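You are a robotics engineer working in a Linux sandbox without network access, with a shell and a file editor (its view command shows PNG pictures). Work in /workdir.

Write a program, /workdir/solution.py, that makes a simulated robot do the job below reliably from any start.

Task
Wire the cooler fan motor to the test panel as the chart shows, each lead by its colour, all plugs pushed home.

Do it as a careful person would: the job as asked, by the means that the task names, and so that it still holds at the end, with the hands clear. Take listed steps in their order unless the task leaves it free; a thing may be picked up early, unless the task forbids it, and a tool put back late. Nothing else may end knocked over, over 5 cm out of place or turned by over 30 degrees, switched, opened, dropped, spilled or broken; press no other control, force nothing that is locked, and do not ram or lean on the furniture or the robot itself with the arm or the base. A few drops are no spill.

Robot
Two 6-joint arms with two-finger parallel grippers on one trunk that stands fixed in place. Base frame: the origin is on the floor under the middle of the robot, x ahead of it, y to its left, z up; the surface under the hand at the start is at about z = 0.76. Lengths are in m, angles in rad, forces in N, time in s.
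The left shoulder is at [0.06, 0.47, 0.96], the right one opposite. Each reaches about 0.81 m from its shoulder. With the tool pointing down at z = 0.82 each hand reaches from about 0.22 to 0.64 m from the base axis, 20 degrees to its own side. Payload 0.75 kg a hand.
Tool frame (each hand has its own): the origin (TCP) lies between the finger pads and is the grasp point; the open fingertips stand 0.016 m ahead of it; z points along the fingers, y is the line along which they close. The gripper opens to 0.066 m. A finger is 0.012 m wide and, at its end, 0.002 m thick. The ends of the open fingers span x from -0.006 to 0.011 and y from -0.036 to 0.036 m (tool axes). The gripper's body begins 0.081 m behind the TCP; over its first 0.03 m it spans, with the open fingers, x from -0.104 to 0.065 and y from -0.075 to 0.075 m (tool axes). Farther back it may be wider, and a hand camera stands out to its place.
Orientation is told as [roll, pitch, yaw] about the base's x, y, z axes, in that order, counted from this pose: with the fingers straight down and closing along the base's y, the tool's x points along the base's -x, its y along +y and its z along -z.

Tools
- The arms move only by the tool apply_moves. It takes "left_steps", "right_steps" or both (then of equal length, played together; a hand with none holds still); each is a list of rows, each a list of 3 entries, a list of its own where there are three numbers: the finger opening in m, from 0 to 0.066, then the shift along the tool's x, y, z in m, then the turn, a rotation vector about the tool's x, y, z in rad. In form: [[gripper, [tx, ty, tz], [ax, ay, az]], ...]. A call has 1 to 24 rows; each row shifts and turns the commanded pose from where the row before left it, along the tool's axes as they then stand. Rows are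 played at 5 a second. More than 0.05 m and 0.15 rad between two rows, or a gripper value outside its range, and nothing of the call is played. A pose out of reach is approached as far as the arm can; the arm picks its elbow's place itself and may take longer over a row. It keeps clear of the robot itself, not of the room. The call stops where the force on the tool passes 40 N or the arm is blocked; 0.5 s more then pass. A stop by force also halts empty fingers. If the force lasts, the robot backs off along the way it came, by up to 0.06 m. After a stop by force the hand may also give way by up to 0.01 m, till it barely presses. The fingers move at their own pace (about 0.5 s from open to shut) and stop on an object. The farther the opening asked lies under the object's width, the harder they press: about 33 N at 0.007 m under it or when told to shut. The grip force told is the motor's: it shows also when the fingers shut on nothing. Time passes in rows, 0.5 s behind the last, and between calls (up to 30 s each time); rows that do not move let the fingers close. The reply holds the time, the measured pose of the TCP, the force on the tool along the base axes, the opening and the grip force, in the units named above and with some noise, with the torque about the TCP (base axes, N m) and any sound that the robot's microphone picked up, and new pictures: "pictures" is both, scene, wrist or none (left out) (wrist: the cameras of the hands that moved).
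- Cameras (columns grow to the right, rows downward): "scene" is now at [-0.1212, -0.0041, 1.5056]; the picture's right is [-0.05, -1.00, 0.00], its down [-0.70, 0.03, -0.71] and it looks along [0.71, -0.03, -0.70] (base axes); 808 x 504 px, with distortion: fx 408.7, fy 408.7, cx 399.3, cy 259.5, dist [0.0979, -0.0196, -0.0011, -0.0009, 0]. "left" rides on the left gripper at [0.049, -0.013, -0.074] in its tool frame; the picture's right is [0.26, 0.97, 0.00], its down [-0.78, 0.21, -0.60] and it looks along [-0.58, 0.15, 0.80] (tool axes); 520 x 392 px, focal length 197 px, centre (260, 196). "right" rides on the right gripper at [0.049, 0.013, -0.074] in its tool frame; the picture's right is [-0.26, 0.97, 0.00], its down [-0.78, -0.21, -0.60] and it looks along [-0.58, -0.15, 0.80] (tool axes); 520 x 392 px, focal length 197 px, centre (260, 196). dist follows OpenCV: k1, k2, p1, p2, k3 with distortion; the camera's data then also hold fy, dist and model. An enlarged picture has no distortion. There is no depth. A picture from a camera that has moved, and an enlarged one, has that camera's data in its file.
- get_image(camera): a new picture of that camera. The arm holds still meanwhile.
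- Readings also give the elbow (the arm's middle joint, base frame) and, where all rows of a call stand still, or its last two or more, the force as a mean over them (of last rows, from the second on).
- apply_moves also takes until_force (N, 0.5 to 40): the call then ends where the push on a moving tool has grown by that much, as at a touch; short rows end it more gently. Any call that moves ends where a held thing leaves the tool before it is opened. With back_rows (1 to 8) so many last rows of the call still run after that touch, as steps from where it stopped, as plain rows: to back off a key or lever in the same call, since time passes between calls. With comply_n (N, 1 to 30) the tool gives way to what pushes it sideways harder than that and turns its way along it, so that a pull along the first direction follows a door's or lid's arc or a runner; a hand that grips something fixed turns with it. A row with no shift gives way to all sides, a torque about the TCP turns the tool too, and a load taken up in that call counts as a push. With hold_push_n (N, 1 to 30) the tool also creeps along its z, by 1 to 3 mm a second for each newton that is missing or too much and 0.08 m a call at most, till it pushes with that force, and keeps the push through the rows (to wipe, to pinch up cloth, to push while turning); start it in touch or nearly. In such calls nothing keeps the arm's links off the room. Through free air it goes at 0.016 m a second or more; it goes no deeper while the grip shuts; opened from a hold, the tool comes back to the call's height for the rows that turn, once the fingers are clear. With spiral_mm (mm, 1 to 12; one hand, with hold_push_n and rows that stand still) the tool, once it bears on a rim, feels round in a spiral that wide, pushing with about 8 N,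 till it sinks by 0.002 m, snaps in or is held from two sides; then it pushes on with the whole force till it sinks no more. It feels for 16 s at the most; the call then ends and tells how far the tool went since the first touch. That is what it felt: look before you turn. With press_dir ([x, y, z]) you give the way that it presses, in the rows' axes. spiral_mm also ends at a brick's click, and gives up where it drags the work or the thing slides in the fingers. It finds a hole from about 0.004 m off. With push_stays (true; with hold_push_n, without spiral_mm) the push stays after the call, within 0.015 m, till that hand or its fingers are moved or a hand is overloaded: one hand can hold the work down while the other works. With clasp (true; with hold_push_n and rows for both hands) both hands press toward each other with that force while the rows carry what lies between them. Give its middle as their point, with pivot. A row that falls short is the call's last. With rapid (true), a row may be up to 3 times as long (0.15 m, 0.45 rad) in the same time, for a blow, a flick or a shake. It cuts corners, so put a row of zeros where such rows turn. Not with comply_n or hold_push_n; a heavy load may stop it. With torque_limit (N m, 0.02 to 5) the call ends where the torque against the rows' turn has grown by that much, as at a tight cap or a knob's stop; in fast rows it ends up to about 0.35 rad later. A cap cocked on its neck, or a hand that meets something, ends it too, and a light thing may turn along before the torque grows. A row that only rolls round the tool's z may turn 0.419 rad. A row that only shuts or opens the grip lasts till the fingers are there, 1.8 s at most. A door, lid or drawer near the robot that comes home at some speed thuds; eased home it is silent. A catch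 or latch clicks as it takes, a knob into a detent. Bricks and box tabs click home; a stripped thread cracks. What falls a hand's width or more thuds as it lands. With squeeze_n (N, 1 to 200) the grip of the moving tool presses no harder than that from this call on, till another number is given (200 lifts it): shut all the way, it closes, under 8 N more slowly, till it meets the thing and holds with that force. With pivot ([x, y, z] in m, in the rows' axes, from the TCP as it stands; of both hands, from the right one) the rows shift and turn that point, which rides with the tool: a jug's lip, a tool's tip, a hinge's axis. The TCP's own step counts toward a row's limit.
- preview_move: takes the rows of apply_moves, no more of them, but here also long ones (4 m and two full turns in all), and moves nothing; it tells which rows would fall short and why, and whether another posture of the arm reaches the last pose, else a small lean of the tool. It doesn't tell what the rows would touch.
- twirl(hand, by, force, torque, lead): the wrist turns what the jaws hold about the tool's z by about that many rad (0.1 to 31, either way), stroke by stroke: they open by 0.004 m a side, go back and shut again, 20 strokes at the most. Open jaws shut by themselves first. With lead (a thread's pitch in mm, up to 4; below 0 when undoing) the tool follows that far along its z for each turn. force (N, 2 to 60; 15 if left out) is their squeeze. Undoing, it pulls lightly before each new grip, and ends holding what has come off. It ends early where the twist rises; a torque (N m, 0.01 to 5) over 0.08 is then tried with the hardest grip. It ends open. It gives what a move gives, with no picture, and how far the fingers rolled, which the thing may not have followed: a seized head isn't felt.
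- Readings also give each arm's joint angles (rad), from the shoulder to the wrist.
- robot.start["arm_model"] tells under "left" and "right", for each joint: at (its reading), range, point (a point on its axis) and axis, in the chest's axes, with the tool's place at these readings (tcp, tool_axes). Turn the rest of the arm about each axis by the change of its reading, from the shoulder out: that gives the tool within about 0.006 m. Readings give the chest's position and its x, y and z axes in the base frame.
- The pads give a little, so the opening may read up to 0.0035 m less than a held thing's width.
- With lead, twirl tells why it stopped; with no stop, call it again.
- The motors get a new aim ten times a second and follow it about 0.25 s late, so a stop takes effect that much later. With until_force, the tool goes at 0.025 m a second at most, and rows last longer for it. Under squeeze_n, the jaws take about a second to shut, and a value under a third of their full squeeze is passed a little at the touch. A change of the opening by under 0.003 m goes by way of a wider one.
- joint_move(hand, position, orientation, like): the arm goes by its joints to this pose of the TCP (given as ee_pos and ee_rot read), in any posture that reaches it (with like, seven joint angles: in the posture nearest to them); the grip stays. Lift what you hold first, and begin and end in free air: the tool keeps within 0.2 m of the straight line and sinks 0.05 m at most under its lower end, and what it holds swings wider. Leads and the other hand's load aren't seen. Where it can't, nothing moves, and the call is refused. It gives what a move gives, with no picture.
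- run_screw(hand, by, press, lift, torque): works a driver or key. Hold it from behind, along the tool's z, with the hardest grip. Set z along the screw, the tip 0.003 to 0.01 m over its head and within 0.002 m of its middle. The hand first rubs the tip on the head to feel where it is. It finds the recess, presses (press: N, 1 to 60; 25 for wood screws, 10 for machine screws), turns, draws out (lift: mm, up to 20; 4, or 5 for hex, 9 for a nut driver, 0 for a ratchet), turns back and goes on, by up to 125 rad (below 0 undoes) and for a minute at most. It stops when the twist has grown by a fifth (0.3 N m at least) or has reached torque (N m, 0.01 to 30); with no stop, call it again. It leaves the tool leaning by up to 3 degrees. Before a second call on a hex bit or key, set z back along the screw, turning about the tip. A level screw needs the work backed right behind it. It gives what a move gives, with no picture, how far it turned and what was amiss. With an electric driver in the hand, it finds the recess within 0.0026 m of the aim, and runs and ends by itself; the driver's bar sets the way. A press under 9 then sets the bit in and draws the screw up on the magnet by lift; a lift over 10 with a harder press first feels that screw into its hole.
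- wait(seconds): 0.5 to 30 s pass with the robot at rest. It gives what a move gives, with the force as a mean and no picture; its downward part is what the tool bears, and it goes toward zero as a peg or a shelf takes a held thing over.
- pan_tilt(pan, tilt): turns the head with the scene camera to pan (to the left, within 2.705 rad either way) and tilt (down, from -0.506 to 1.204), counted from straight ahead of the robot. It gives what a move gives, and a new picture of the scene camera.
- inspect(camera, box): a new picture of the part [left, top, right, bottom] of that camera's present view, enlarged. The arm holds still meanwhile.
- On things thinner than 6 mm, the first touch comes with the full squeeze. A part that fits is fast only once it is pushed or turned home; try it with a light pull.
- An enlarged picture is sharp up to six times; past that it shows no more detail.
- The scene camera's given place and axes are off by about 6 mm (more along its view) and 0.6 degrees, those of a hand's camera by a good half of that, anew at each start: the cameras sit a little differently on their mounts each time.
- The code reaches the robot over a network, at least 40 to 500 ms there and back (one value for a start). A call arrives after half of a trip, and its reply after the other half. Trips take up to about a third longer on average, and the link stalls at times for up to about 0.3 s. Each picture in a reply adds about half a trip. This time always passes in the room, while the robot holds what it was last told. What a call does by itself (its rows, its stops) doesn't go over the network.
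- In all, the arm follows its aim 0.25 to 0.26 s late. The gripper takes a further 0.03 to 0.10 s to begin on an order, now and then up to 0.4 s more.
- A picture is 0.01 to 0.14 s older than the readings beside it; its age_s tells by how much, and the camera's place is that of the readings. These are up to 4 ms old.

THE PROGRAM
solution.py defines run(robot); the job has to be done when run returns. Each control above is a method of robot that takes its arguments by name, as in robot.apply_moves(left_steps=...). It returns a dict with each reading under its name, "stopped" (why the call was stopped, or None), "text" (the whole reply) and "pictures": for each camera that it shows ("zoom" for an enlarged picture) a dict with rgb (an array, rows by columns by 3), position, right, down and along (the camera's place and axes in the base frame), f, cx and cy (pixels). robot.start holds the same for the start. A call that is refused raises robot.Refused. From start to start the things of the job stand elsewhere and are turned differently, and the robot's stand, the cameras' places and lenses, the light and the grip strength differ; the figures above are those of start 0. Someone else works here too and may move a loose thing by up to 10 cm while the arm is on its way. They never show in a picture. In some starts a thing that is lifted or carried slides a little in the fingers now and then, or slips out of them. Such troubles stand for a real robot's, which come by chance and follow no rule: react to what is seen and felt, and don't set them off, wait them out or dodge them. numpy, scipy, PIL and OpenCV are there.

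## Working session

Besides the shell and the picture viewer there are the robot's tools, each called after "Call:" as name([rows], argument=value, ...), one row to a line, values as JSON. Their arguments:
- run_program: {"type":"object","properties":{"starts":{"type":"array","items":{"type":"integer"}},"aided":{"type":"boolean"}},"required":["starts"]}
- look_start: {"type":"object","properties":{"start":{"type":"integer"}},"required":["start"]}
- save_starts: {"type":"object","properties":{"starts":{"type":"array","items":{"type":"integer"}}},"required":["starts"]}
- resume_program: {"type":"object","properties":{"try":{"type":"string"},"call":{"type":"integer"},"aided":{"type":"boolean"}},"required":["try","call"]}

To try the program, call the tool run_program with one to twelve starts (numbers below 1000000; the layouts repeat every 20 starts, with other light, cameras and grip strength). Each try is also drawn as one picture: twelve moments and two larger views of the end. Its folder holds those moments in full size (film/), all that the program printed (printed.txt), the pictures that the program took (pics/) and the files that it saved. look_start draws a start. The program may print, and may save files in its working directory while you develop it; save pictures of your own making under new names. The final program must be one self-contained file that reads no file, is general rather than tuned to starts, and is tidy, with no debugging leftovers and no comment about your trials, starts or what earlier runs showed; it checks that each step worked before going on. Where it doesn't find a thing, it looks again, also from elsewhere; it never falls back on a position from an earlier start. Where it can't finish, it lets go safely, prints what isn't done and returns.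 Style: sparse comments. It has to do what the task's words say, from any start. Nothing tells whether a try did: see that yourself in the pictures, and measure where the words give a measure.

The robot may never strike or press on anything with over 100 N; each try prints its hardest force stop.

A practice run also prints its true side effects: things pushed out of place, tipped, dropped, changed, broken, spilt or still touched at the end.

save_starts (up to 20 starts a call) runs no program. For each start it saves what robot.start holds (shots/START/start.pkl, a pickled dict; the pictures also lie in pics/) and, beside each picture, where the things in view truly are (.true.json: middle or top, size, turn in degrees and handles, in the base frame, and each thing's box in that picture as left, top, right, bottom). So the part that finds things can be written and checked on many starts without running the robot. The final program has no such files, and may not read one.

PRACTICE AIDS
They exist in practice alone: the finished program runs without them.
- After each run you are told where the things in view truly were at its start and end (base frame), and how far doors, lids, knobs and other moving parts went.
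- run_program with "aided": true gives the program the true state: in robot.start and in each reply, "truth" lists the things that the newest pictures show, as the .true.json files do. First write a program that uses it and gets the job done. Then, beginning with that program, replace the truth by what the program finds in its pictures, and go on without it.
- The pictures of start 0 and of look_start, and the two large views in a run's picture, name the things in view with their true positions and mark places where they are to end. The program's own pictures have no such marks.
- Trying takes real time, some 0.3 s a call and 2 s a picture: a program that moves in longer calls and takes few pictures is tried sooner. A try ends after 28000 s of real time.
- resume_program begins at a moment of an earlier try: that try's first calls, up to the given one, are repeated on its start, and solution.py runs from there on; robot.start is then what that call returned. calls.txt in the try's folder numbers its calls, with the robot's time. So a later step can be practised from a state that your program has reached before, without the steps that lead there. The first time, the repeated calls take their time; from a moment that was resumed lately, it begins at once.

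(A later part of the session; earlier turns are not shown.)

```bash
cd /workdir; ls; ls src dev runs; wc -l src/*; cat src/a_base.py
```

```text
dev
pics
runs
shots
solution.py
src
start0
tools_view.py
tools_view2.py
dev:
cal.pkl
e1.py
e2.py
e3.py
e4.py
e5.py
kin.py
lib0.py
mont.py
t1.py
t2.py
t3.py
t4.py
t5.py
t6.py
t7.py
t8.py
t9.py
tp1.py
tv1.py
vis0.py

runs:
002_start0
003_start0
004_start0
005_start0
006_start0
006_start12
006_start7
007_start10

src:
a_base.py
b_vision.py
c_motion.py
  342 src/a_base.py
  281 src/b_vision.py
  252 src/c_motion.py
  875 total
"""Wires the cooler fan motor to the test panel with four banana leads."""
from collections import namedtuple
from itertools import combinations, product

import cv2
import numpy as np
from scipy.spatial.transform import Rotation

# Leads in working order: the two sockets of each, and its length between the plugs.
CHART = {'yellow': ('RUN', 'OUT'), 'blue': ('START', '2.5 uF'), 'red': ('IN', 'L'), 'black': ('N', 'COM')}
LENGTH = {'yellow': 0.47, 'blue': 0.39, 'red': 0.29, 'black': 0.32}
ROWS = {'panel': (('N', '4 uF', '2.5 uF', 'OUT', 'IN', 'L'), 0.042), 'motor': (('RUN', 'START', 'COM'), 0.040)}
OWNER = {name: unit for unit, (names, _) in ROWS.items() for name in names}

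TABLE, SOCKET_Z, DISC = 0.76, 0.80, 0.0075
# A plug, measured from the middle of its body.
RADIUS, HALF, TIP, BOOT = 0.0057, 0.015, 0.028, 0.0235
HANDS = ('left', 'right')
SIDE = {'left': 1, 'right': -1}
EYE = {hand: np.array([0.049, -0.013 * SIDE[hand], -0.074]) for hand in HANDS}
UP = np.array([0.0, 0.0, 1.0])
DOWNWARD = np.diag([-1.0, 1.0, -1.0])

Plug = namedtuple('Plug', 'centre axis score')


class Setback(Exception):
    """A step did not work; the job goes on from a new look."""


def norm(v):
    return np.linalg.norm(v, axis=-1)


def unit(v):
    return v / np.maximum(norm(v), 1e-12)[..., None]


def ramp(v, low, high):
    return np.clip((v - low) / (high - low), 0, 1)


def spin(vector):
    vector = np.asarray(vector, float)
    return Rotation.from_rotvec(vector.reshape(-1, 3)).as_matrix().reshape(vector.shape + (3,))


def unspin(matrix):
    return Rotation.from_matrix(matrix.reshape(-1, 3, 3)).as_rotvec().reshape(matrix.shape[:-1])


def flip(matrix):
    return np.swapaxes(matrix, -1, -2)


def apply(matrix, v):
    return (matrix @ np.asarray(v)[..., None])[..., 0]


def heading(yaw):
    return np.stack([np.cos(yaw), np.sin(yaw), np.zeros_like(yaw)], -1)


def bearing(v):
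    return np.arctan2(v[..., 1], v[..., 0])


def stance(yaw, tilt, roll=0.0):
    """Tool axes with the fingers leaning by tilt toward yaw, then rolled about that heading."""
    return (spin(np.multiply.outer(yaw, UP)) @ spin(np.multiply.outer(roll, [1.0, 0, 0]))
            @ spin(np.multiply.outer(tilt, [0, -1.0, 0])) @ DOWNWARD)


def between(a, b):
    """The least rotation that takes direction a to direction b."""
    across = np.cross(a, b)
    return spin(unit(across) * np.arctan2(norm(across), np.sum(a * b, -1))[..., None])


class Arm:
    """Kinematics of one arm; every method takes batches."""
    JOINTS = [0, 1, 3, 4, 5, 6]

    def __init__(self, start, hand):
        model = start['arm_model'][hand]
        chest = np.array(start['chest position'])
        self.at, self.range, self.point, self.axis = (
            np.array(model[key], float)[self.JOINTS] for key in ('at', 'range', 'point', 'axis'))
        self.point += chest
        self.axis = unit(self.axis)
        self.tcp = np.array(model['tcp']) + chest
        self.axes = Rotation.from_matrix(np.array(model['tool_axes']).T).as_matrix()
        self.shoulder, elbow, wrist = self.point[[1, 2, 4]]
        upper, fore = elbow - self.shoulder, wrist - elbow
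        self.upper, self.fore, self.hand = norm(upper), norm(fore), norm(self.tcp - wrist)
        self.azimuth = bearing(wrist - self.shoulder)
        self.slopes = [np.arctan2(v[2], v @ heading(self.azimuth)) for v in (upper, fore)]

    def forward(self, q):
        """TCP, tool axes, and each joint's point and axis."""
        turns = spin(self.axis * (q - self.at)[..., None])
        rot, shift = np.broadcast_to(np.eye(3), q.shape[:-1] + (3, 3)), 0.0
        points, axes = [], []
        for j in range(6):
            points.append(rot @ self.point[j] + shift)
            axes.append(rot @ self.axis[j])
            rot = rot @ turns[..., j, :, :]
            shift = points[-1] - rot @ self.point[j]
        return rot @ self.tcp + shift, rot @ self.axes, np.stack(points, -2), np.stack(axes, -2)

    def pose(self, q):
        return self.forward(q)[:2]

    def jacobian(self, q):
        p, _, points, axes = self.forward(q)
        return flip(np.concatenate([np.cross(axes, p[..., None, :] - points), axes], -1))

    def inverse(self, p, rot, branch):
        """Joint angles with the wrist bent to the side given by branch (1 or -1)."""
        v = p - self.hand * rot[..., 2] - self.shoulder
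        far, rise = norm(v), np.arctan2(v[..., 2], norm(v[..., :2]))
        a, b = self.upper, self.fore
        upper = rise + np.arccos(np.clip((a * a + far ** 2 - b * b) / (2 * a * far), -1, 1)) - self.slopes[0]
        fore = rise - np.arccos(np.clip((b * b + far ** 2 - a * a) / (2 * b * far), -1, 1)) - self.slopes[1]
        q = np.zeros(v.shape[:-1] + (6,))
        q[..., :3] = self.at[:3] + np.stack([self.axis[0, 2] * (bearing(v) - self.azimuth), -upper, upper - fore], -1)
        _, straight, _, axes = self.forward(q)
        basis = np.stack([axes[..., 3, :], axes[..., 4, :], np.cross(axes[..., 3, :], axes[..., 4, :])], -1)
        m = flip(basis) @ rot @ flip(straight) @ basis
        q[..., 3] = np.arctan2(branch * m[..., 1, 0], -branch * m[..., 2, 0])
        q[..., 4] = branch * np.arctan2(np.hypot(m[..., 1, 0], m[..., 2, 0]), m[..., 0, 0])
        q[..., 5] = np.arctan2(branch * m[..., 0, 1], branch * m[..., 0, 2])
        return q

    def nearest(self, p, rot, like):
        options = np.array([self.inverse(p, rot, branch) for branch in (1, -1)])
        options[..., [3, 5]] += 2 * np.pi * np.round((like - options)[..., [3, 5]] / (2 * np.pi))
        return np.where((norm(options[0] - like) <= norm(options[1] - like))[..., None], options[0], options[1])

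    def through(self, points, q):
        """Keeps the wrist angles of q and solves the first three joints for these TCP points."""
        q = q.copy()
        for _ in range(7):
            jac = self.jacobian(q)[..., :3, :3]
            step = apply(flip(jac) @ np.linalg.inv(jac @ flip(jac) + 1e-4 * np.eye(3)), points - self.pose(q)[0])
            q[..., :3] += np.clip(step, -0.4, 0.4)
        return q

    def slack(self, q):
        """How far, in rad, the joints are from their stops and the elbow from straight."""
        stops = np.minimum(q - self.range[:, 0], self.range[:, 1] - q).min(-1)
        bend = q[..., 2] - self.at[2] + self.slopes[0] - self.slopes[1]
        return np.minimum(stops, bend - 0.3)

    def loads(self, q):
        """Relative gravity torques at the joints."""
        p, _, points, axes = self.forward(q)
        masses = np.stack([points[..., 2, :], points[..., 4, :], (p + points[..., 4, :]) / 2], -2)
        weights = np.array([[0, 0, 0], [0.8, 0.6, 0.9], [0, 1.2, 1.8], [0, 0, 8], [0, 0, 8], [0, 0, 0]])
        levers = weights @ masses - weights.sum(1)[:, None] * points
        return np.sum(axes * np.cross(levers, -UP), -1)


class View:
    """A picture with its camera; hand and q tell the arm that it rides on."""

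    def __init__(self, picture, hand=None, q=None, opening=0.0):
        self.hand, self.q, self.opening, self.tool = hand, q, opening, None
        self.image = picture['rgb'].astype(np.float32)
        self.f, self.middle = picture['f'], np.array([picture['cx'], picture['cy']])
        axes = Rotation.from_matrix(np.array([picture[key] for key in ('right', 'down', 'along')])).as_matrix()
        self.told = self.place, self.axes = np.array(picture['position'], float), axes
        self.masks = {}

    def project(self, points, pose=None):
        place, axes = pose or (self.place, self.axes)
        v = (points - place[..., None, :] if pose else points - place) @ flip(axes)
        return self.middle + self.f * v[..., :2] / np.maximum(v[..., 2:], 1e-3)

    def at_height(self, pixels, z):
        rays = np.concatenate([(pixels - self.middle) / self.f, np.ones(pixels.shape[:-1] + (1,))], -1) @ self.axes
        return self.place + rays * (z - self.place[2]) / np.minimum(rays[..., 2:], -1e-3)

    def shows(self, pixels, border=0):
        return np.all((pixels >= border) & (pixels <= np.array(self.image.shape[1::-1]) - 1 - border), -1)

    def scale(self, point):
        """Pixels per metre at a point."""
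        return self.f / max((point - self.place) @ self.axes[2], 0.01)

    def behind_fingers(self, points, margin=0.0):
        if self.hand is None:
            return np.zeros(points.shape[:-1], bool)
        p, rot = self.tool
        eye, local = (self.place - p) @ rot, (points - p) @ rot
        share = np.linspace(0.04, 0.105, 27) / norm(local - eye)[..., None]
        x, y, z = np.moveaxis(eye + np.minimum(share, 1)[..., None] * (local - eye)[..., None, :], -1, 0)
        return np.any((np.abs(y) > max(self.opening / 2, RADIUS + 0.0001) - margin) & (z < 0.017 + margin)
                      & (np.abs(x - 0.002) < 0.007 + margin + 0.2 * (0.016 - z)), -1)

    def mask(self, colour):
        if colour not in self.masks:
            self.masks[colour] = likeness(cv2.GaussianBlur(self.image, (0, 0), 0.7), colour)
        return self.masks[colour]


class World:
    """Kalman filter over the errors of the cameras and arms and the poses of motor and panel."""
    WANDER = np.array([0.002, 0.002, 0.002, 0.004, 0.004, 0.004])

    def __init__(self, arms):
        self.arms = arms
        spreads = {'scene': [0.006] * 3 + [0.011] * 3, 'panel': [0.1, 0.1, 0.3], 'motor': [0.1, 0.1, 0.3]}
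        for hand in HANDS:
            spreads[hand, 'offset'] = [0.015] * 3 + [0.035] * 3
            spreads[hand, 'flex'] = [1e-6] + [0.008] * 4 + [1e-6]
            spreads[hand, 'wander'] = self.WANDER
            spreads[hand, 'mount'] = [0.0035] * 3 + [0.005] * 3
        ends = np.cumsum([len(s) for s in spreads.values()])
        self.part = {key: slice(end - len(s), end) for (key, s), end in zip(spreads.items(), ends)}
        self.cov = np.diag(np.concatenate(list(spreads.values())) ** 2)
        self.x = np.zeros(len(self.cov))
        self.last = {hand: arm.at for hand, arm in arms.items()}

    def memory(self, hand, q):
        return np.exp(-norm(q - self.last[hand]) / 0.4)

    def error(self, hand, q, x=None):
        """True joint angles less the readings q."""
        x = self.x if x is None else x
        offset, flex, wander = (x[..., self.part[hand, key]] for key in ('offset', 'flex', 'wander'))
        return offset + flex * self.arms[hand].loads(q) + wander * self.memory(hand, q)[..., None]

    def tool(self, hand, q, x=None):
        return self.arms[hand].pose(q + self.error(hand, q, x))

    def camera(self, view, x):
        place, axes = view.told
        if view.hand is None:
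            shift = x[..., self.part['scene']]
            return place + shift[..., :3], axes @ flip(spin(shift[..., 3:]))
        mount = x[..., self.part[view.hand, 'mount']]
        p0, rot0 = self.arms[view.hand].pose(view.q)
        p, rot = self.tool(view.hand, view.q, x)
        return p + apply(rot, (place - p0) @ rot0 + mount[..., :3]), axes @ rot0 @ flip(rot @ spin(mount[..., 3:]))

    def settle(self, view):
        view.place, view.axes = self.camera(view, self.x)
        if view.hand:
            view.tool = self.tool(view.hand, view.q)
        return view

    def frame(self, name):
        """Middle of the socket row, the direction into its face, and the direction to the left."""
        x, y, yaw = self.x[self.part[OWNER.get(name, name)]]
        return np.array([x, y, SOCKET_Z]), heading(yaw), heading(yaw + np.pi / 2)

    def socket(self, name, x=None):
        pose = (self.x if x is None else x)[..., self.part[OWNER[name]]]
        names, pitch = ROWS[OWNER[name]]
        along = pitch * ((len(names) - 1) / 2 - names.index(name))
        return pose * [1, 1, 0] + SOCKET_Z * UP + along * heading(pose[..., 2] + np.pi / 2)

    def loosen(self, name, spread):
        part = self.part[name]
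        self.cov[part, part] += np.diag(np.square(spread))

    def arrive(self, hand, q):
        """What the arm's model misses at one posture fades as the arm moves on."""
        keep, part = self.memory(hand, q), self.part[hand, 'wander']
        self.x[part] *= keep
        self.cov[part] *= keep
        self.cov[:, part] *= keep
        self.loosen((hand, 'wander'), self.WANDER * np.sqrt(1 - keep ** 2))
        self.last[hand] = q

    def pixels(self, view, names):
        def predict(x):
            points = np.stack([self.socket(name, x) for name in names], -2)
            return view.project(points, self.camera(view, x)).reshape(len(x), -1)
        return predict

    @staticmethod
    def linearise(predict, x):
        values = predict(np.vstack([x, x + 1e-6 * np.eye(len(x))]))
        return values[0], (values[1:] - values[0]).T / 1e-6

    def update(self, predict, seen, noise):
        x = self.x
        for _ in range(4):
            value, jac = self.linearise(predict, x)
            gain = self.cov @ jac.T @ np.linalg.inv(jac @ self.cov @ jac.T + noise ** 2 * np.eye(len(value)))
            x = self.x + gain @ (seen - value + jac @ (x - self.x))
        self.x, self.cov = x, self.cov - gain @ jac @ self.cov
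        self.cov = (self.cov + self.cov.T) / 2

    def learn(self, view, found, noise=0.0002):
        """Takes in sockets seen at these pixels."""
        if found:
            names = list(found)
            noise = max(0.3, noise * view.scale(self.socket(names[0])))
            self.update(self.pixels(view, names), np.ravel([found[name] for name in names]), noise)
            self.settle(view)

    def learn_mount(self, view, point, pixel):
        """Takes in a point of the hand, given in tool axes, seen at this pixel."""
        def predict(x):
            p, rot = self.tool(view.hand, view.q, x)
            return view.project((p + rot @ point)[:, None], self.camera(view, x))[:, 0]
        self.update(predict, pixel, 0.8)

    def match(self, view, blobs, names):
        """The largest consistent pairing of dark discs with these sockets."""
        if not len(blobs) or not names:
            return {}
        mean, jac = self.linearise(self.pixels(view, names), self.x)
        scales = np.array([view.scale(self.socket(name)) for name in names])
        cov = jac @ self.cov @ jac.T + np.diag(np.repeat(np.maximum(0.6, 0.0005 * scales), 2) ** 2)
        sized = np.abs(np.log(blobs[:, 2] / (2 * DISC * scales[:, None]))) < 0.33
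        rows = np.arange(2 * len(names)).reshape(-1, 2)

        def distances(mean, cov):
            gaps = blobs[:, :2] - mean.reshape(-1, 1, 2)
            inverse = np.linalg.inv(cov[rows[:, :, None], rows[:, None, :]])
            return np.where(sized, np.sum(gaps @ inverse * gaps, -1), np.inf)

        best, best_score = {}, 0
        for i, j in np.argwhere(distances(mean, cov) < 16):
            m, c, pairs, score = mean, cov, {}, 0
            while True:
                score += 1 - distances(m, c)[i, j] / 40
                pairs[i] = j
                gain = c[:, rows[i]] @ np.linalg.inv(c[np.ix_(rows[i], rows[i])])
                m, c = m + gain @ (blobs[j, :2] - m[rows[i]]), c - gain @ c[rows[i]] + 1e-6 * np.eye(len(c))
                rest = distances(m, c)
                rest[list(pairs)] = rest[:, list(pairs.values())] = np.inf
                i, j = np.unravel_index(rest.argmin(), rest.shape)
                if rest[i, j] > 16:
                    break
            if score > best_score:
                best, best_score = pairs, score
        return {names[i]: blobs[j, :2] for i, j in best.items()}
```

```bash
cd /workdir; cat src/b_vision.py
```

```text
def sample(image, pixels):
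    flat = np.asarray(pixels, np.float32).reshape(-1, pixels.shape[-2], 2)
    values = cv2.remap(image, flat[..., 0], flat[..., 1], cv2.INTER_LINEAR, borderMode=cv2.BORDER_REPLICATE)
    return values.reshape(pixels.shape[:-1] + image.shape[2:])


def likeness(image, colour):
    """How much each pixel looks like a lead of this colour, from 0 to 1."""
    r, g, b = np.moveaxis(image, -1, 0)
    top = image.max(-1) + 8
    if colour == 'red':
        return ramp((r - 2 * g + b) / (r + g + b + 20), 0.17, 0.33) * ramp((r - b) / top, 0.15, 0.3)
    if colour == 'yellow':
        return ramp((np.minimum(r, g) - b) / top, 0.26, 0.44) * ramp(g / (r + 1), 0.58, 0.7)
    if colour == 'blue':
        return ramp((b - r) / top, 0.15, 0.4)
    return ramp(np.abs(r - b) / (r + b + 25), 0.24, 0.12) * ramp(top, 235, 105)


def dark_discs(view):
    """Dark ellipses on a light ground, as rows of column, row and long diameter."""
    grey = cv2.GaussianBlur(view.image.mean(2), (0, 0), 0.6)
    ground = cv2.morphologyEx(grey, cv2.MORPH_CLOSE, np.ones((41, 41), np.uint8))
    found = []
    for level in (0.7, 0.55, 0.82, 0.9):
        dark = ((grey < level * ground) & (ground > 90)).astype(np.uint8)
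        for outline in cv2.findContours(dark, cv2.RETR_CCOMP, cv2.CHAIN_APPROX_NONE)[0]:
            area = -cv2.contourArea(outline, True)
            if not 10 <= len(outline) <= 300 or area < 8:
                continue
            centre, sizes, _ = cv2.fitEllipse(outline)
            solid = cv2.contourArea(cv2.convexHull(outline)) < 1.12 * area + 2
            if solid and min(sizes) > 1 and abs(4 * area / (np.pi * sizes[0] * sizes[1]) - 1) < 0.08:
                if all(np.hypot(centre[0] - u, centre[1] - v) > 3 for u, v, _ in found):
                    found.append((*centre, max(sizes) + 1))
    return np.array(found).reshape(-1, 3)


def find_row(view, blobs, name, free):
    """Searches the whole picture for a unit's row of free sockets; gives its pose and their pixels."""
    names, pitch = ROWS[name]
    points = view.at_height(blobs[:, :2], SOCKET_Z)
    keep = [i for i, p in enumerate(points)
            if norm(p[:2]) < 1 and abs(np.log(blobs[i, 2] / (2 * DISC * view.scale(p)))) < 0.2]
    blobs, points = blobs[keep], points[keep]
    along = np.array([pitch * ((len(names) - 1) / 2 - names.index(socket)) for socket in free])
    best, best_score = (None, {}), 0
    for a, b, (i, j) in product(points, points, combinations(range(len(free)), 2)):
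        step = (a - b) / (along[i] - along[j])
        if abs(norm(step) - 1) < 0.045 and step[1] > 0.6:
            middle = a - along[i] * step
            gaps = norm(middle + along[:, None, None] * step - points)
            score = np.sum(ramp(gaps.min(1), 0.003, 0)) - 5 * abs(norm(step) - 1)
            if score > best_score:
                found = {socket: blobs[gap.argmin(), :2] for socket, gap in zip(free, gaps) if gap.min() < 0.003}
                best, best_score = (np.array([*middle[:2], bearing(step) - np.pi / 2]), found), score
    return best


def edges(view, mask, pixels, normals, reach, width):
    """Along each outward normal: the offset in pixels at which the mask falls off, and how clearly."""
    n, w = int(np.ceil(reach)), max(2, int(round(width)))
    offsets = np.arange(-n - w, n + w) + 0.5
    line = pixels[:, None] + offsets[:, None] * normals[:, None]
    sums = np.pad(np.cumsum(sample(mask, line), 1), ((0, 0), (1, 0)))
    steps = (2 * sums[:, w:-w] - sums[:, :-2 * w] - sums[:, 2 * w:]) / w
    best = np.argmax(steps - 0.2 * np.abs(np.arange(-n, n + 1)) / n, 1)
    strength = steps[np.arange(len(best)), best] * view.shows(pixels, 3)
    span = 3 if w > 2 else 2
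    near = best[:, None] - n + np.arange(-span, span + 0.1, 0.5)
    colours = sample(view.image, pixels[:, None] + near[..., None] * normals[:, None])
    change = colours[:, :1] - colours[:, -1:]
    inside = np.clip(np.sum((colours - colours[:, -1:]) * change, -1) / (np.sum(change ** 2, -1) + 1), 0, 1)
    return best - n - span - 0.25 + 0.5 * inside.sum(1), strength


def fit_disc(view, centre, left, reach):
    """Fits the rim of a partly hidden socket near centre; gives its middle and the share of rim seen."""
    scale = view.scale(centre)
    grey = cv2.GaussianBlur(view.image.min(2), (0, 0), 0.7)
    plane = np.array([left, UP])
    angles = np.linspace(0, 2 * np.pi, 40, endpoint=False)
    ring = np.stack([np.cos(angles), np.sin(angles)], -1) @ plane
    grid = np.arange(-reach, reach + 1e-6, 0.0005)
    places = centre + np.array(list(product(grid, grid))) @ plane
    light = np.percentile(sample(grey, view.project(places[::7, None] + 1.4 * DISC * ring)), 95)
    dark = ramp(grey, 0.85 * light, 0.45 * light).astype(np.float32)
    inner, deep, outer = (sample(dark, view.project(places[:, None] + k * DISC * ring)) for k in (0.87, 0.7, 1.14))
    centre = places[np.mean(np.maximum(np.minimum(inner, deep) - outer, 0), 1).argmax()]
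    for search in (0.0012, 0.0008, 0.0006):
        pixels = view.project(centre + DISC * ring)
        tangents = np.roll(pixels, -1, 0) - np.roll(pixels, 1, 0)
        normals = unit(tangents[:, ::-1] * [1, -1])
        normals *= np.sign(np.sum(normals * (pixels - view.project(centre)), -1))[:, None]
        offsets, strength = edges(view, dark, pixels, normals, max(2, search * scale), 0.0006 * scale)
        weights = (strength > 0.4) / (1 + (offsets / max(1, search * scale / 2)) ** 2)
        jac = normals @ (view.project(centre + 1e-5 * plane) - view.project(centre)).T / 1e-5
        centre = centre + np.linalg.solve(jac.T * weights @ jac + 1e6 * np.eye(2), jac.T * weights @ offsets) @ plane
    return centre, np.mean((strength > 0.4) & (np.abs(offsets) < max(1, 0.0004 * scale)))


def outline(view, centre, axis):
    """Points on a plug's silhouette, and for each a second point that gives the contour's direction."""
    eye = view.place - centre
    ahead = eye @ axis
    toward = unit(eye - ahead * axis)
    across = np.cross(axis, toward)
    graze = np.arccos(min(0.9, RADIUS / (eye @ toward)))
    stations = []
    for sign in (1, -1):
        stations += [(s, RADIUS, sign * graze, 1e-4, 0, 0) for s in np.linspace(-0.0135, 0.014, 14)]
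        stations += [(-HALF - k * (BOOT - HALF), 0.004 - 0.0014 * k, sign * graze, 1e-4, 1.65e-5, 0)
                     for k in np.linspace(0.3, 0.9, 5)]
        hidden_end = sign * ahead < HALF
        arc = np.linspace(-0.9, 0.9, 15) * graze if hidden_end else np.pi + np.linspace(-0.9, 0.9, 15) * (np.pi - graze)
        stations += [(sign * HALF, RADIUS - 0.0002, angle, 0, 0, 0.02) for angle in arc]
    stations = np.array(stations)

    def place(s, r, angle):
        return centre + s[:, None] * axis + r[:, None] * (np.cos(angle)[:, None] * toward + np.sin(angle)[:, None] * across)

    points, beside = place(*stations[:, :3].T), place(*(stations[:, :3] + stations[:, 3:]).T)
    circle = np.linspace(0, 2 * np.pi, 16)
    pixels, clear = view.project(points), np.ones(len(points), bool)
    for rings, own in (([(-HALF, RADIUS), (HALF, RADIUS)], stations[:, 1] > 0.005),
                       ([(-HALF, 0.0042), (-BOOT, 0.003), (-0.034, 0.003)], stations[:, 1] < 0.005),
                       ([(HALF, 0.002), (TIP, 0.002)], np.full(len(points), ahead < HALF))):
        hull = cv2.convexHull(view.project(np.vstack([place(s + 0 * circle, r + 0 * circle, circle)
                                                      for s, r in rings])).astype(np.float32))
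        clear &= own | np.array([cv2.pointPolygonTest(hull, (float(u), float(v)), True) < -1 for u, v in pixels])
    inward = centre + np.clip(stations[:, :1], -BOOT, HALF) * np.where(stations[:, 5:] > 0, 0.5, 1) * axis
    return points[clear], beside[clear], inward[clear]


def fit_plug(view, colour, start, frame, spread):
    """Fits a plug's silhouette. spread holds how far it may lie from start: along the three rows of
    frame (the first is its axis), and in turn toward the other two."""
    centre, axis = start.centre, start.axis
    scale = view.scale(centre)
    prior = np.diag(1 / np.square(spread))
    state = np.zeros(5)
    for search in (0.005, 0.004, 0.003, 0.002, 0.0012, 0.0008, 0.0008):
        points, beside, inward = outline(view, centre, axis)
        seen = ~view.behind_fingers(points)
        points, beside, inward = points[seen], beside[seen], inward[seen]
        if len(points) < 8:
            return Plug(centre, axis, 0.0)
        pixels = view.project(points)
        normals = unit((view.project(beside) - pixels)[:, ::-1] * [1, -1])
        normals *= np.sign(np.sum(normals * (pixels - view.project(inward)), -1))[:, None]
        offsets, strength = edges(view, view.mask(colour), pixels, normals, max(2, search * scale), 0.0008 * scale)
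        lever = ((points - centre) @ axis)[:, None]
        moves = [np.broadcast_to(row, points.shape) for row in frame] + [lever * row for row in frame[1:]]
        jac = np.stack([np.sum((view.project(points + 1e-5 * m) - pixels) * normals, -1) for m in moves], -1) / 1e-5
        noise, step = max(0.6, 0.25 * search * scale), np.zeros(5)
        for k in range(3):
            weights = ramp(strength, 0.2, 0.5) / (noise ** 2 * (1 + 3 * (k == 0)) + (offsets - jac @ step) ** 2)
            step = np.linalg.solve(jac.T * weights @ jac + prior, jac.T * weights @ offsets - prior @ state)
        state += step
        centre, axis = start.centre + state[:3] @ frame, unit(start.axis + state[3:] @ frame[1:])
    return Plug(centre, axis, np.mean((strength > 0.3) & (np.abs(offsets - jac @ step) < max(1, 0.0004 * scale))))


def level_frame(axis):
    left = unit(np.cross(UP, axis))
    return np.array([axis, left, np.cross(axis, left)])


def patch(s, t):
    return np.array(list(product(s, t)), float) * 0.001


# Where a lying plug shows its colour and where it does not, in its own axes.
STENCIL = [(patch(np.arange(-12, 13, 4), (-4, -2, 0, 2, 4)), 1.0), (patch((-28, -25, -22, -19), (0,)), 0.3),
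           (patch(np.arange(-12, 13, 4), (-10.5, 10.5)), -0.7), (patch((22, 25), (-4, 0, 4)), -0.6),
           (patch((-27, -24), (-7, 7)), -0.3)]


def lying_plugs(view, colour, low, high):
    """Plugs of this colour that lie on the table between the corners low and high, the clearest first."""
    z = TABLE + RADIUS
    xs, ys = (np.arange(a - 0.03, b + 0.03, 0.001) for a, b in zip(low[:2], high[:2]))
    grid = np.stack(np.meshgrid(xs, ys, z), -1)[:, :, 0]
    pixels = view.project(grid)
    top = sample(view.mask(colour), pixels) * view.shows(pixels).astype(np.float32)
    thick, wide = cv2.blur(top, (9, 9)), cv2.blur(top, (41, 41))
    likely = (thick > 0.55) & (wide < 0.6) & np.all((grid[..., :2] > low[:2]) & (grid[..., :2] < high[:2]), -1)
    likely = likely[::2, ::2]
    likely[likely] = ~view.behind_fingers(grid[::2, ::2][likely], 0.003)
    cells = np.argwhere(likely)[:20000, ::-1] * 2.0
    if not len(cells):
        return []
    yaws = np.radians(np.arange(0, 360, 10))
    offsets = np.vstack([points for points, _ in STENCIL]) * 1000
    weights = np.concatenate([np.full(len(points), weight / len(points)) for points, weight in STENCIL])
    scores = np.array([sample(top, cells[:, None] + offsets @ spin(yaw * UP)[:2, :2].T) @ weights for yaw in yaws])
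    plugs = []
    for _ in range(8):
        k, i = np.unravel_index(scores.argmax(), scores.shape)
        if scores[k, i] < 0.62:
            break
        guess = Plug(grid[int(cells[i, 1]), int(cells[i, 0])], heading(yaws[k]), scores[k, i])
        gaps = (cells - cells[i]) @ level_frame(guess.axis)[:2, :2].T
        scores[:, (np.abs(gaps[:, 0]) < 24) & (np.abs(gaps[:, 1]) < 8)] = 0
        plug = fit_plug(view, colour, guess, level_frame(guess.axis), [0.004, 0.004, 1e-5, 0.15, 0.01])
        if plug.score > 0.4:
            plugs.append(plug._replace(score=(plug.score + guess.score / 1.3) / 2))
    return sorted(plugs, key=lambda plug: -plug.score)


def held_plug(view, colour, guess):
    """Finds the plug between the fingers; guess and result are in tool axes."""
    p, rot = view.tool
    fits = []
    for slide, pitch in product((0, -0.005, 0.005, -0.011, 0.011), (0, -0.2, 0.2, -0.45, 0.45)):
        axis = rot @ spin([0, pitch, 0]) @ guess.axis
        frame = np.array([axis, rot[:, 1], np.cross(axis, rot[:, 1])])
        start = Plug(p + rot @ guess.centre + slide * axis, axis, 0)
        fit = fit_plug(view, colour, start, frame, [0.006, 0.001, 0.002, 0.02, 0.15])
        fits.append((fit.score - 0.1 * abs(pitch) - 3 * abs(slide), fit))
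        if fit.score > 0.85:
            break
    best = max(fits, key=lambda pair: pair[0])[1]
    return Plug((best.centre - p) @ rot, best.axis @ rot, best.score)


def fingertip(views, side):
    """The corner of an open finger in tool axes, its pixel, and how clearly the views show it."""
    corner = np.array([0.0095, side * 0.0338, 0.016])
    p, rot = views[0].tool
    pixel, *ends = views[0].project(p + (corner + np.array([[0, 0, 0], [-5, 0, 0], [1, 2.3 * side, -5]]) / 1000) @ rot.T)
    ways = unit(ends - pixel)
    grid = pixel + np.array(list(product(np.arange(-25, 25.1, 0.5), repeat=2)))
    total = 0
    for view, (way, other) in product(views, (ways, ways[::-1])):
        bright, out = np.log(view.image.max(2) + 20), 1.2 * unit(way * (way @ other) - other)
        line = grid[:, None] + np.arange(2.0, 14)[:, None] * way
        total = total + np.clip(sample(bright, line + out) - sample(bright, line - out), -0.3, 1).mean(1)
    return corner, grid[total.argmax()], total.max() / (2 * len(views))


class TableMap:
    """What the head camera shows of the table, as maps with cells of 2 mm."""
    CELL, LOW, HIGH = 0.002, np.array([0.12, -0.7]), np.array([0.8, 0.7])

    def __init__(self, views):
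        self.view = views[0]
        xs, ys = (np.arange(a, b, self.CELL) for a, b in zip(self.LOW, self.HIGH))
        self.grid = np.stack(np.meshgrid(xs, ys, TABLE + 0.002, indexing='ij'), -1)[:, :, 0]
        self.leads = {colour: np.zeros(self.grid.shape[:2], bool) for colour in CHART}
        self.bare = np.zeros(self.grid.shape[:2], bool)
        for view in views:
            pixels = view.project(self.grid)
            shown = view.shows(pixels)
            top = sample(cv2.GaussianBlur(view.image, (0, 0), 1), pixels) + 5
            tint = np.log(top[..., :2] / top[..., 1:])
            wood = shown & (tint[..., 0] > 0.2) & (tint[..., 1] > 0)
            if wood.any():
                usual, light = np.median(tint[wood], 0), np.median(top[wood][:, 0])
                self.bare |= shown & (norm(tint - usual) < 0.3) & (top[..., 0] > 0.45 * light)
            for colour in CHART:
                self.leads[colour] |= shown & (sample(view.mask(colour), pixels) > 0.5)
        disc = cv2.getStructuringElement(cv2.MORPH_ELLIPSE, (11, 11))
        self.things = cv2.morphologyEx((~self.bare).astype(np.uint8), cv2.MORPH_OPEN, disc) > 0
        for mask in self.leads.values():
            mask &= ~self.things

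    def at(self, layer, points):
        cells = np.clip(np.round((points[..., :2] - self.LOW) / self.CELL).astype(int), 0, np.array(layer.shape) - 1)
        return layer[cells[..., 0], cells[..., 1]]

    def room(self, taken):
        return cv2.distanceTransform((~taken).astype(np.uint8), cv2.DIST_L2, 3) * self.CELL

    def may_be_filled(self, points):
        """Whether something standing on the table could reach up to these points."""
        eye = self.view.place
        behind = eye + (points - eye) * (TABLE - eye[2]) / (points[..., 2:] - eye[2])
        return self.at(self.things, points) & self.at(self.things, behind) & self.at(self.things, (points + behind) / 2)
```

```bash
cd /workdir; cat src/c_motion.py
```

```text
def hand_spheres(opening):
    """The hand as rows of x, y, z, radius in tool axes; the first two are the fingertips."""
    half = opening / 2
    rows = [(0.002, s * (half + y), z, r) for y, z, r in
            ((0.001, 0.009, 0.007), (0.005, -0.014, 0.011), (0.018, -0.05, 0.021)) for s in (1, -1)]
    rows += [(x, y, -0.097, 0.017) for x in (-0.02, 0.012) for y in (-0.06, -0.02, 0.02, 0.06)]
    rows += [(-0.093, y, z, 0.013) for y in (-0.011, 0.011) for z in (-0.092, -0.114)]
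    rows += [(-0.06, 0, -0.108, 0.025), (0.054, 0, -0.082, 0.012), (0, 0, -0.125, 0.036), (0, 0, -0.165, 0.033),
             (0, 0, -0.2, 0.038)]
    return np.array(rows)


def box_distance(points, low, high):
    gaps = np.maximum(np.subtract(low, points), np.subtract(points, high))
    return norm(np.maximum(gaps, 0)) + np.minimum(gaps.max(-1), 0)


def post_distance(points, centre, radius, top):
    gaps = np.stack([norm(points[..., :2] - centre) - radius, points[..., 2] - top], -1)
    return norm(np.maximum(gaps, 0)) + np.minimum(gaps.max(-1), 0)


def penalty(value, enough, weight=1.0):
    return weight * (np.maximum(enough - value, 0) / enough) ** 2


class Rig:
    """Moves the arms clear of the things on the table, and takes pictures."""
    FRICTION = np.array([0.003, 0.010, 0.007, 0.003, 0.005, 0.004])

    def __init__(self, robot):
        self.robot, self.state = robot, robot.start
        self.arms = {hand: Arm(robot.start, hand) for hand in HANDS}
        self.world = World(self.arms)
        self.lag = {hand: np.zeros(6) for hand in HANDS}
        self.opening = {hand: 0.066 for hand in HANDS}
        self.held = {hand: None for hand in HANDS}
        self.seated = {}
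        self.located = False

    def joints(self, hand):
        arm, q = self.arms[hand], np.array(self.state[hand + '_joint angles'])[Arm.JOINTS]
        p, rot = arm.pose(q)
        read = Rotation.from_euler('xyz', self.state[hand + '_ee_rot']).as_matrix() @ DOWNWARD
        miss = np.r_[self.state[hand + '_ee_pos'] - p, unspin(read @ rot.T)]
        jac, weights = arm.jacobian(q), np.array([25.0] * 3 + [1.0] * 3)
        return q + np.linalg.solve(jac.T * weights @ jac + 0.1 * np.eye(6), jac.T * weights @ miss)

    def tool(self, hand):
        return self.world.tool(hand, self.joints(hand))

    def width(self, hand):
        return self.state[hand + '_gripper_width']

    def solve(self, hand, p, rot, branch):
        """The readings at which the tool truly stands at this pose."""
        q = self.arms[hand].inverse(p, rot, branch)
        return q - self.world.error(hand, q)

    def body(self, hand, q, opening, held=None):
        p, rot, points, _ = self.arms[hand].forward(q)
        spheres = hand_spheres(opening)
        spheres[19, 1] = EYE[hand][1]
        if held:
            spheres = np.vstack([[[*(held.centre + s * held.axis), RADIUS] for s in (TIP - RADIUS, -HALF)], spheres])
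        forearm = points[..., 4:5, :] + np.array([[0.2], [0.4], [0.6]]) * (points[..., 2:3, :] - points[..., 4:5, :])
        centres = np.concatenate([p[..., None, :] + spheres[:, :3] @ flip(rot), forearm], -2)
        return centres, np.r_[spheres[:, 3], [0.038] * 3]

    def distance(self, points, skip=None):
        """From these points to the panel with its chart, the motor, and the plugs in their sockets."""
        if not self.located:
            return points[..., 2] - 1.0
        found = []
        for name in ROWS:
            origin, inward, left = self.world.frame(name)
            local = (points - origin * [1, 1, 0]) @ np.array([inward, left, UP]).T
            if name == 'panel':
                found.append(box_distance(local, [0, -0.135, 0], [0.125, 0.135, 0.834]))
                local[..., 0] -= 0.17 * (local[..., 2] - 0.834)
                found.append(box_distance(local, [0.04, -0.135, 0], [0.06, 0.135, 1.02]))
                found.append(box_distance(local, [0.04, -0.135, 0], [0.125, 0.135, 0.845]))
                found.append(box_distance(local, [0.04, -0.09, 0], [0.11, 0.09, 0.96]))
            else:
                found.append(box_distance(local, [0, -0.064, 0], [0.027, 0.064, 0.83]))
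                found.append(box_distance(local, [0, -0.056, 0], [0.13, 0.056, 0.772]))
                found += [post_distance(local, [0.075, 0], r, top) for r, top in ((0.048, 0.888), (0.016, 0.9), (0.005, 0.926))]
        for name in self.seated:
            if name != skip:
                inward, v = self.world.frame(name)[1], points - self.world.socket(name)
                found.append(norm(v - np.clip(v @ inward, -0.04, 0)[..., None] * inward) - RADIUS)
        return np.min(found, 0)

    def clearance(self, hand, q, opening, held=None, tips=True, skip=None):
        """Least distance of the arm from everything, for the readings q."""
        centres, radii = self.body(hand, q + self.world.error(hand, q), opening, held)
        first = 4 if held else 2
        gaps = self.distance(centres, skip) - radii
        table = (centres[..., 2] - radii - TABLE)[..., first + 2:]
        return np.minimum(gaps[..., 0 if tips else first + 2:].min(-1), table.min(-1))

    def leeway(self, hand, q, opening):
        """How much nearer the robot would let the hand come to its own platform."""
        centres, radii = self.body(hand, q, opening)
        return (box_distance(centres, [-1, -1, 0], [0.165, 1, 0.822]) - radii).min(-1) - 0.019

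    def strain(self, hand, q, opening, **options):
        """The cost of working in a posture; infinite where it cannot be taken."""
        slack, leeway = self.arms[hand].slack(q), self.leeway(hand, q, opening)
        clear = self.clearance(hand, q, opening, **options)
        cost = (penalty(clear, 0.022, 5) + penalty(leeway, 0.02, 3) + penalty(slack, 0.3, 1.5)
                + penalty(np.abs(q[..., 4]), 0.3))
        return np.where((slack > 0.05) & (leeway > 0.003) & (clear > 0.006), cost, np.inf)

    def rows(self, hand, path, pace):
        """Eased rows along a joint path, each leading by what the joints' friction holds back."""
        arm, start = self.arms[hand], self.joints(hand)
        p, rot = arm.pose(path)
        efforts = np.max([norm(np.diff(p, axis=0)) / 0.046, norm(unspin(flip(rot[:-1]) @ rot[1:])) / 0.14,
                          np.abs(np.diff(path, axis=0)).max(1) / 0.17], 0)
        marks = np.r_[0, np.cumsum(efforts + 1e-9)]
        count = int(1.5 * marks[-1] / pace) + 2
        while True:
            t = np.arange(1, count + 1) / count
            aims = np.array([np.interp(marks[-1] * t * t * (3 - 2 * t), marks, column) for column in path.T]).T
            commands, lag = [start + self.lag[hand]], self.lag[hand]
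            for aim, step in zip(aims, np.diff(np.vstack([start, aims]), axis=0)):
                lag = lag + (self.FRICTION * np.sign(step) - lag) * np.minimum(1, np.abs(step) / 0.001)
                commands.append(aim + lag)
            p, rot = arm.pose(np.array(commands))
            shifts, turns = apply(flip(rot[:-1]), np.diff(p, axis=0)), unspin(flip(rot[:-1]) @ rot[1:])
            if norm(shifts).max() < 0.0495 and norm(turns).max() < 0.148:
                return [[self.opening[hand], s.tolist(), a.tolist()] for s, a in zip(shifts, turns)], commands[-1], lag
            count += 1

    def send(self, hand, rows, **options):
        self.state = self.robot.apply_moves(**{hand + '_steps': rows}, **options)
        if self.held[hand] and self.width(hand) < 0.005:
            self.held[hand] = None
            raise Setback('the plug slipped out of the fingers')
        return self.state

    def follow(self, hand, path, pace=1.0, **options):
        """Plays a joint path; tells whether a touch that was asked for ended it."""
        start = self.joints(hand)
        path = np.vstack([start, path])
        rows, command, lag = self.rows(hand, path, pace)
        if len(rows) > 24:
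            fine = np.linspace(0, len(path) - 1, 2 * len(path) - 1)
            path = np.array([np.interp(fine, np.arange(len(path)), column) for column in path.T]).T
            half = len(path) // 2
            return self.follow(hand, path[1:half + 1], pace, **options) or self.follow(hand, path[half + 1:], pace, **options)
        reply = self.send(hand, rows, **options)
        end = self.joints(hand)
        if reply['stopped'] and 'until_force' in options:
            self.lag[hand] = lag
            return True
        astray = norm(self.arms[hand].pose(end)[0] - self.arms[hand].pose(path[-1])[0]) > 0.03
        if reply['stopped'] or astray:
            self.lag[hand] = np.zeros(6)
            raise Setback(f'the {hand} arm did not get through')
        tracked = np.clip(command - end, -1.6 * self.FRICTION, 1.6 * self.FRICTION)
        self.lag[hand] = np.where(np.abs(end - start) > 2.5 * self.FRICTION, lag, tracked)
        return False

    def line(self, hand, p, rot=None, pace=0.6, **options):
        """Takes the tool straight to a true pose."""
        q = self.joints(hand)
        p0, rot0 = self.world.tool(hand, q)
        turn = np.zeros(3) if rot is None else unspin(rot @ rot0.T)
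        path, true = [], q + self.world.error(hand, q)
        for t in np.linspace(0.125, 1, 8):
            true = self.arms[hand].nearest(p0 + t * (p - p0), spin(t * turn) @ rot0, true)
            q = true - self.world.error(hand, q)
            q = true - self.world.error(hand, q)
            path.append(q)
        if self.arms[hand].slack(np.array(path)).min() < min(0, self.arms[hand].slack(self.joints(hand)) - 0.02):
            raise Setback(f'the {hand} arm cannot reach there')
        return self.follow(hand, path, pace, **options)

    def travel(self, hand, goal, pace=1.0, opening=None, ceiling=2.0):
        """Takes the arm to the readings goal along the best of many arcs."""
        arm, start, held = self.arms[hand], self.joints(hand), self.held[hand]
        if opening is not None:
            self.opening[hand] = opening
        width = max(self.opening[hand], self.width(hand))
        p0, p1 = arm.pose(np.array([start, goal]))[0]
        t = np.linspace(0, 1, 25)[:, None]
        blend = np.hstack([(1 - t) ** 3, 3 * t * (1 - t) ** 2, 3 * t * t * (1 - t), t ** 3])

        def best(lifts, backs, outs, timings):
            points, shares = [], []
            for lift, back, out, timing in product(lifts, backs, outs, timings):
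                offset = np.array([-back, SIDE[hand] * out, lift])
                controls = np.array([p0, p0 + 0.15 * (p1 - p0) + offset, p1 - 0.15 * (p1 - p0) + offset, p1])
                if lift:
                    controls[1:3, 2] = np.maximum(controls[1:3, 2], max(p0[2], p1[2]))
                points.append(blend @ controls)
                shares.append(t ** timing if timing >= 1 else 1 - (1 - t) ** (1 / timing))
            points, guess = np.array(points), start + t * (goal - start) + 0 * np.array(shares)
            guess[..., 3:] = (start + np.array(shares) * (goal - start))[..., 3:]
            paths = arm.through(points, guess)
            clear, leeway = self.clearance(hand, paths, width, held), self.leeway(hand, paths, width)
            ends = np.minimum(clear[:, :1] + 0.3 * t.T, clear[:, -1:] + 0.3 * (1 - t.T))
            short = np.maximum(np.minimum(0.04, ends) - clear, 0).max(1)
            faults = (np.maximum(np.minimum(0.01, leeway[:, [0, -1]].min(1) - 0.001) - leeway.min(1), 0)
                      + norm(arm.pose(paths)[0] - points).max(1) + 0.1 * np.maximum(-arm.slack(paths).min(1), 0))
            cost = (norm(np.diff(points, axis=1)).sum(1) + 0.1 * norm(np.diff(paths, axis=1)).sum(1) + 20 * short
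                    + 600 * short ** 2 + 100 * faults + 5 * np.maximum(points[..., 2].max(1) - ceiling, 0))
            return paths[cost.argmin()], (short + faults)[cost.argmin()]

        path, fault = best((0, 0.04), (0, 0.05), (0,), (1,))
        if fault > 0.004:
            path, fault = best((0, 0.05, 0.12, 0.22), (0, 0.07, 0.16), (0, 0.1, 0.22), (0.4, 1, 2.5))
        self.follow(hand, path[1:], pace)

    def grip(self, hand, opening):
        self.opening[hand] = opening
        if opening > 0:
            self.held[hand] = None
        self.send(hand, [[opening, [0, 0, 0], [0, 0, 0]]])

    def rest(self, hand):
        return self.solve(hand, np.array([0.29, 0.44 * SIDE[hand], 1.1]), DOWNWARD, 1)

    def park(self, hand):
        if norm(self.joints(hand) - self.rest(hand)) > 0.15:
            self.travel(hand, self.rest(hand))

    def glance(self, hand):
        q = self.joints(hand)
        self.world.arrive(hand, q)
        return self.world.settle(View(self.robot.get_image(camera=hand)['pictures'][hand], hand, q, self.width(hand)))

    def zoom(self, hand, point, power):
        """An enlarged picture from a hand's camera, centred near a point."""
        q, first = self.joints(hand), self.robot.start['pictures'][hand]
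        self.world.arrive(hand, q)
        p, rot = self.world.tool(hand, q)
        p0, rot0 = self.arms[hand].pose(self.arms[hand].at)
        place = p0 + rot0 @ ((point - p) @ rot - self.world.x[self.world.part[hand, 'mount']][:3])
        box = zoom_box(View(first).project(place), first, power)
        return self.world.settle(View(self.robot.inspect(camera=hand, box=box)['pictures']['zoom'], hand, q, self.width(hand)))


def zoom_box(pixel, picture, power):
    size = np.array(picture['rgb'].shape[1::-1])
    half = size / (2 * power)
    middle = np.clip(pixel, half, size - half)
    return [int(round(v)) for v in (*(middle - half), *(middle + half))]
```

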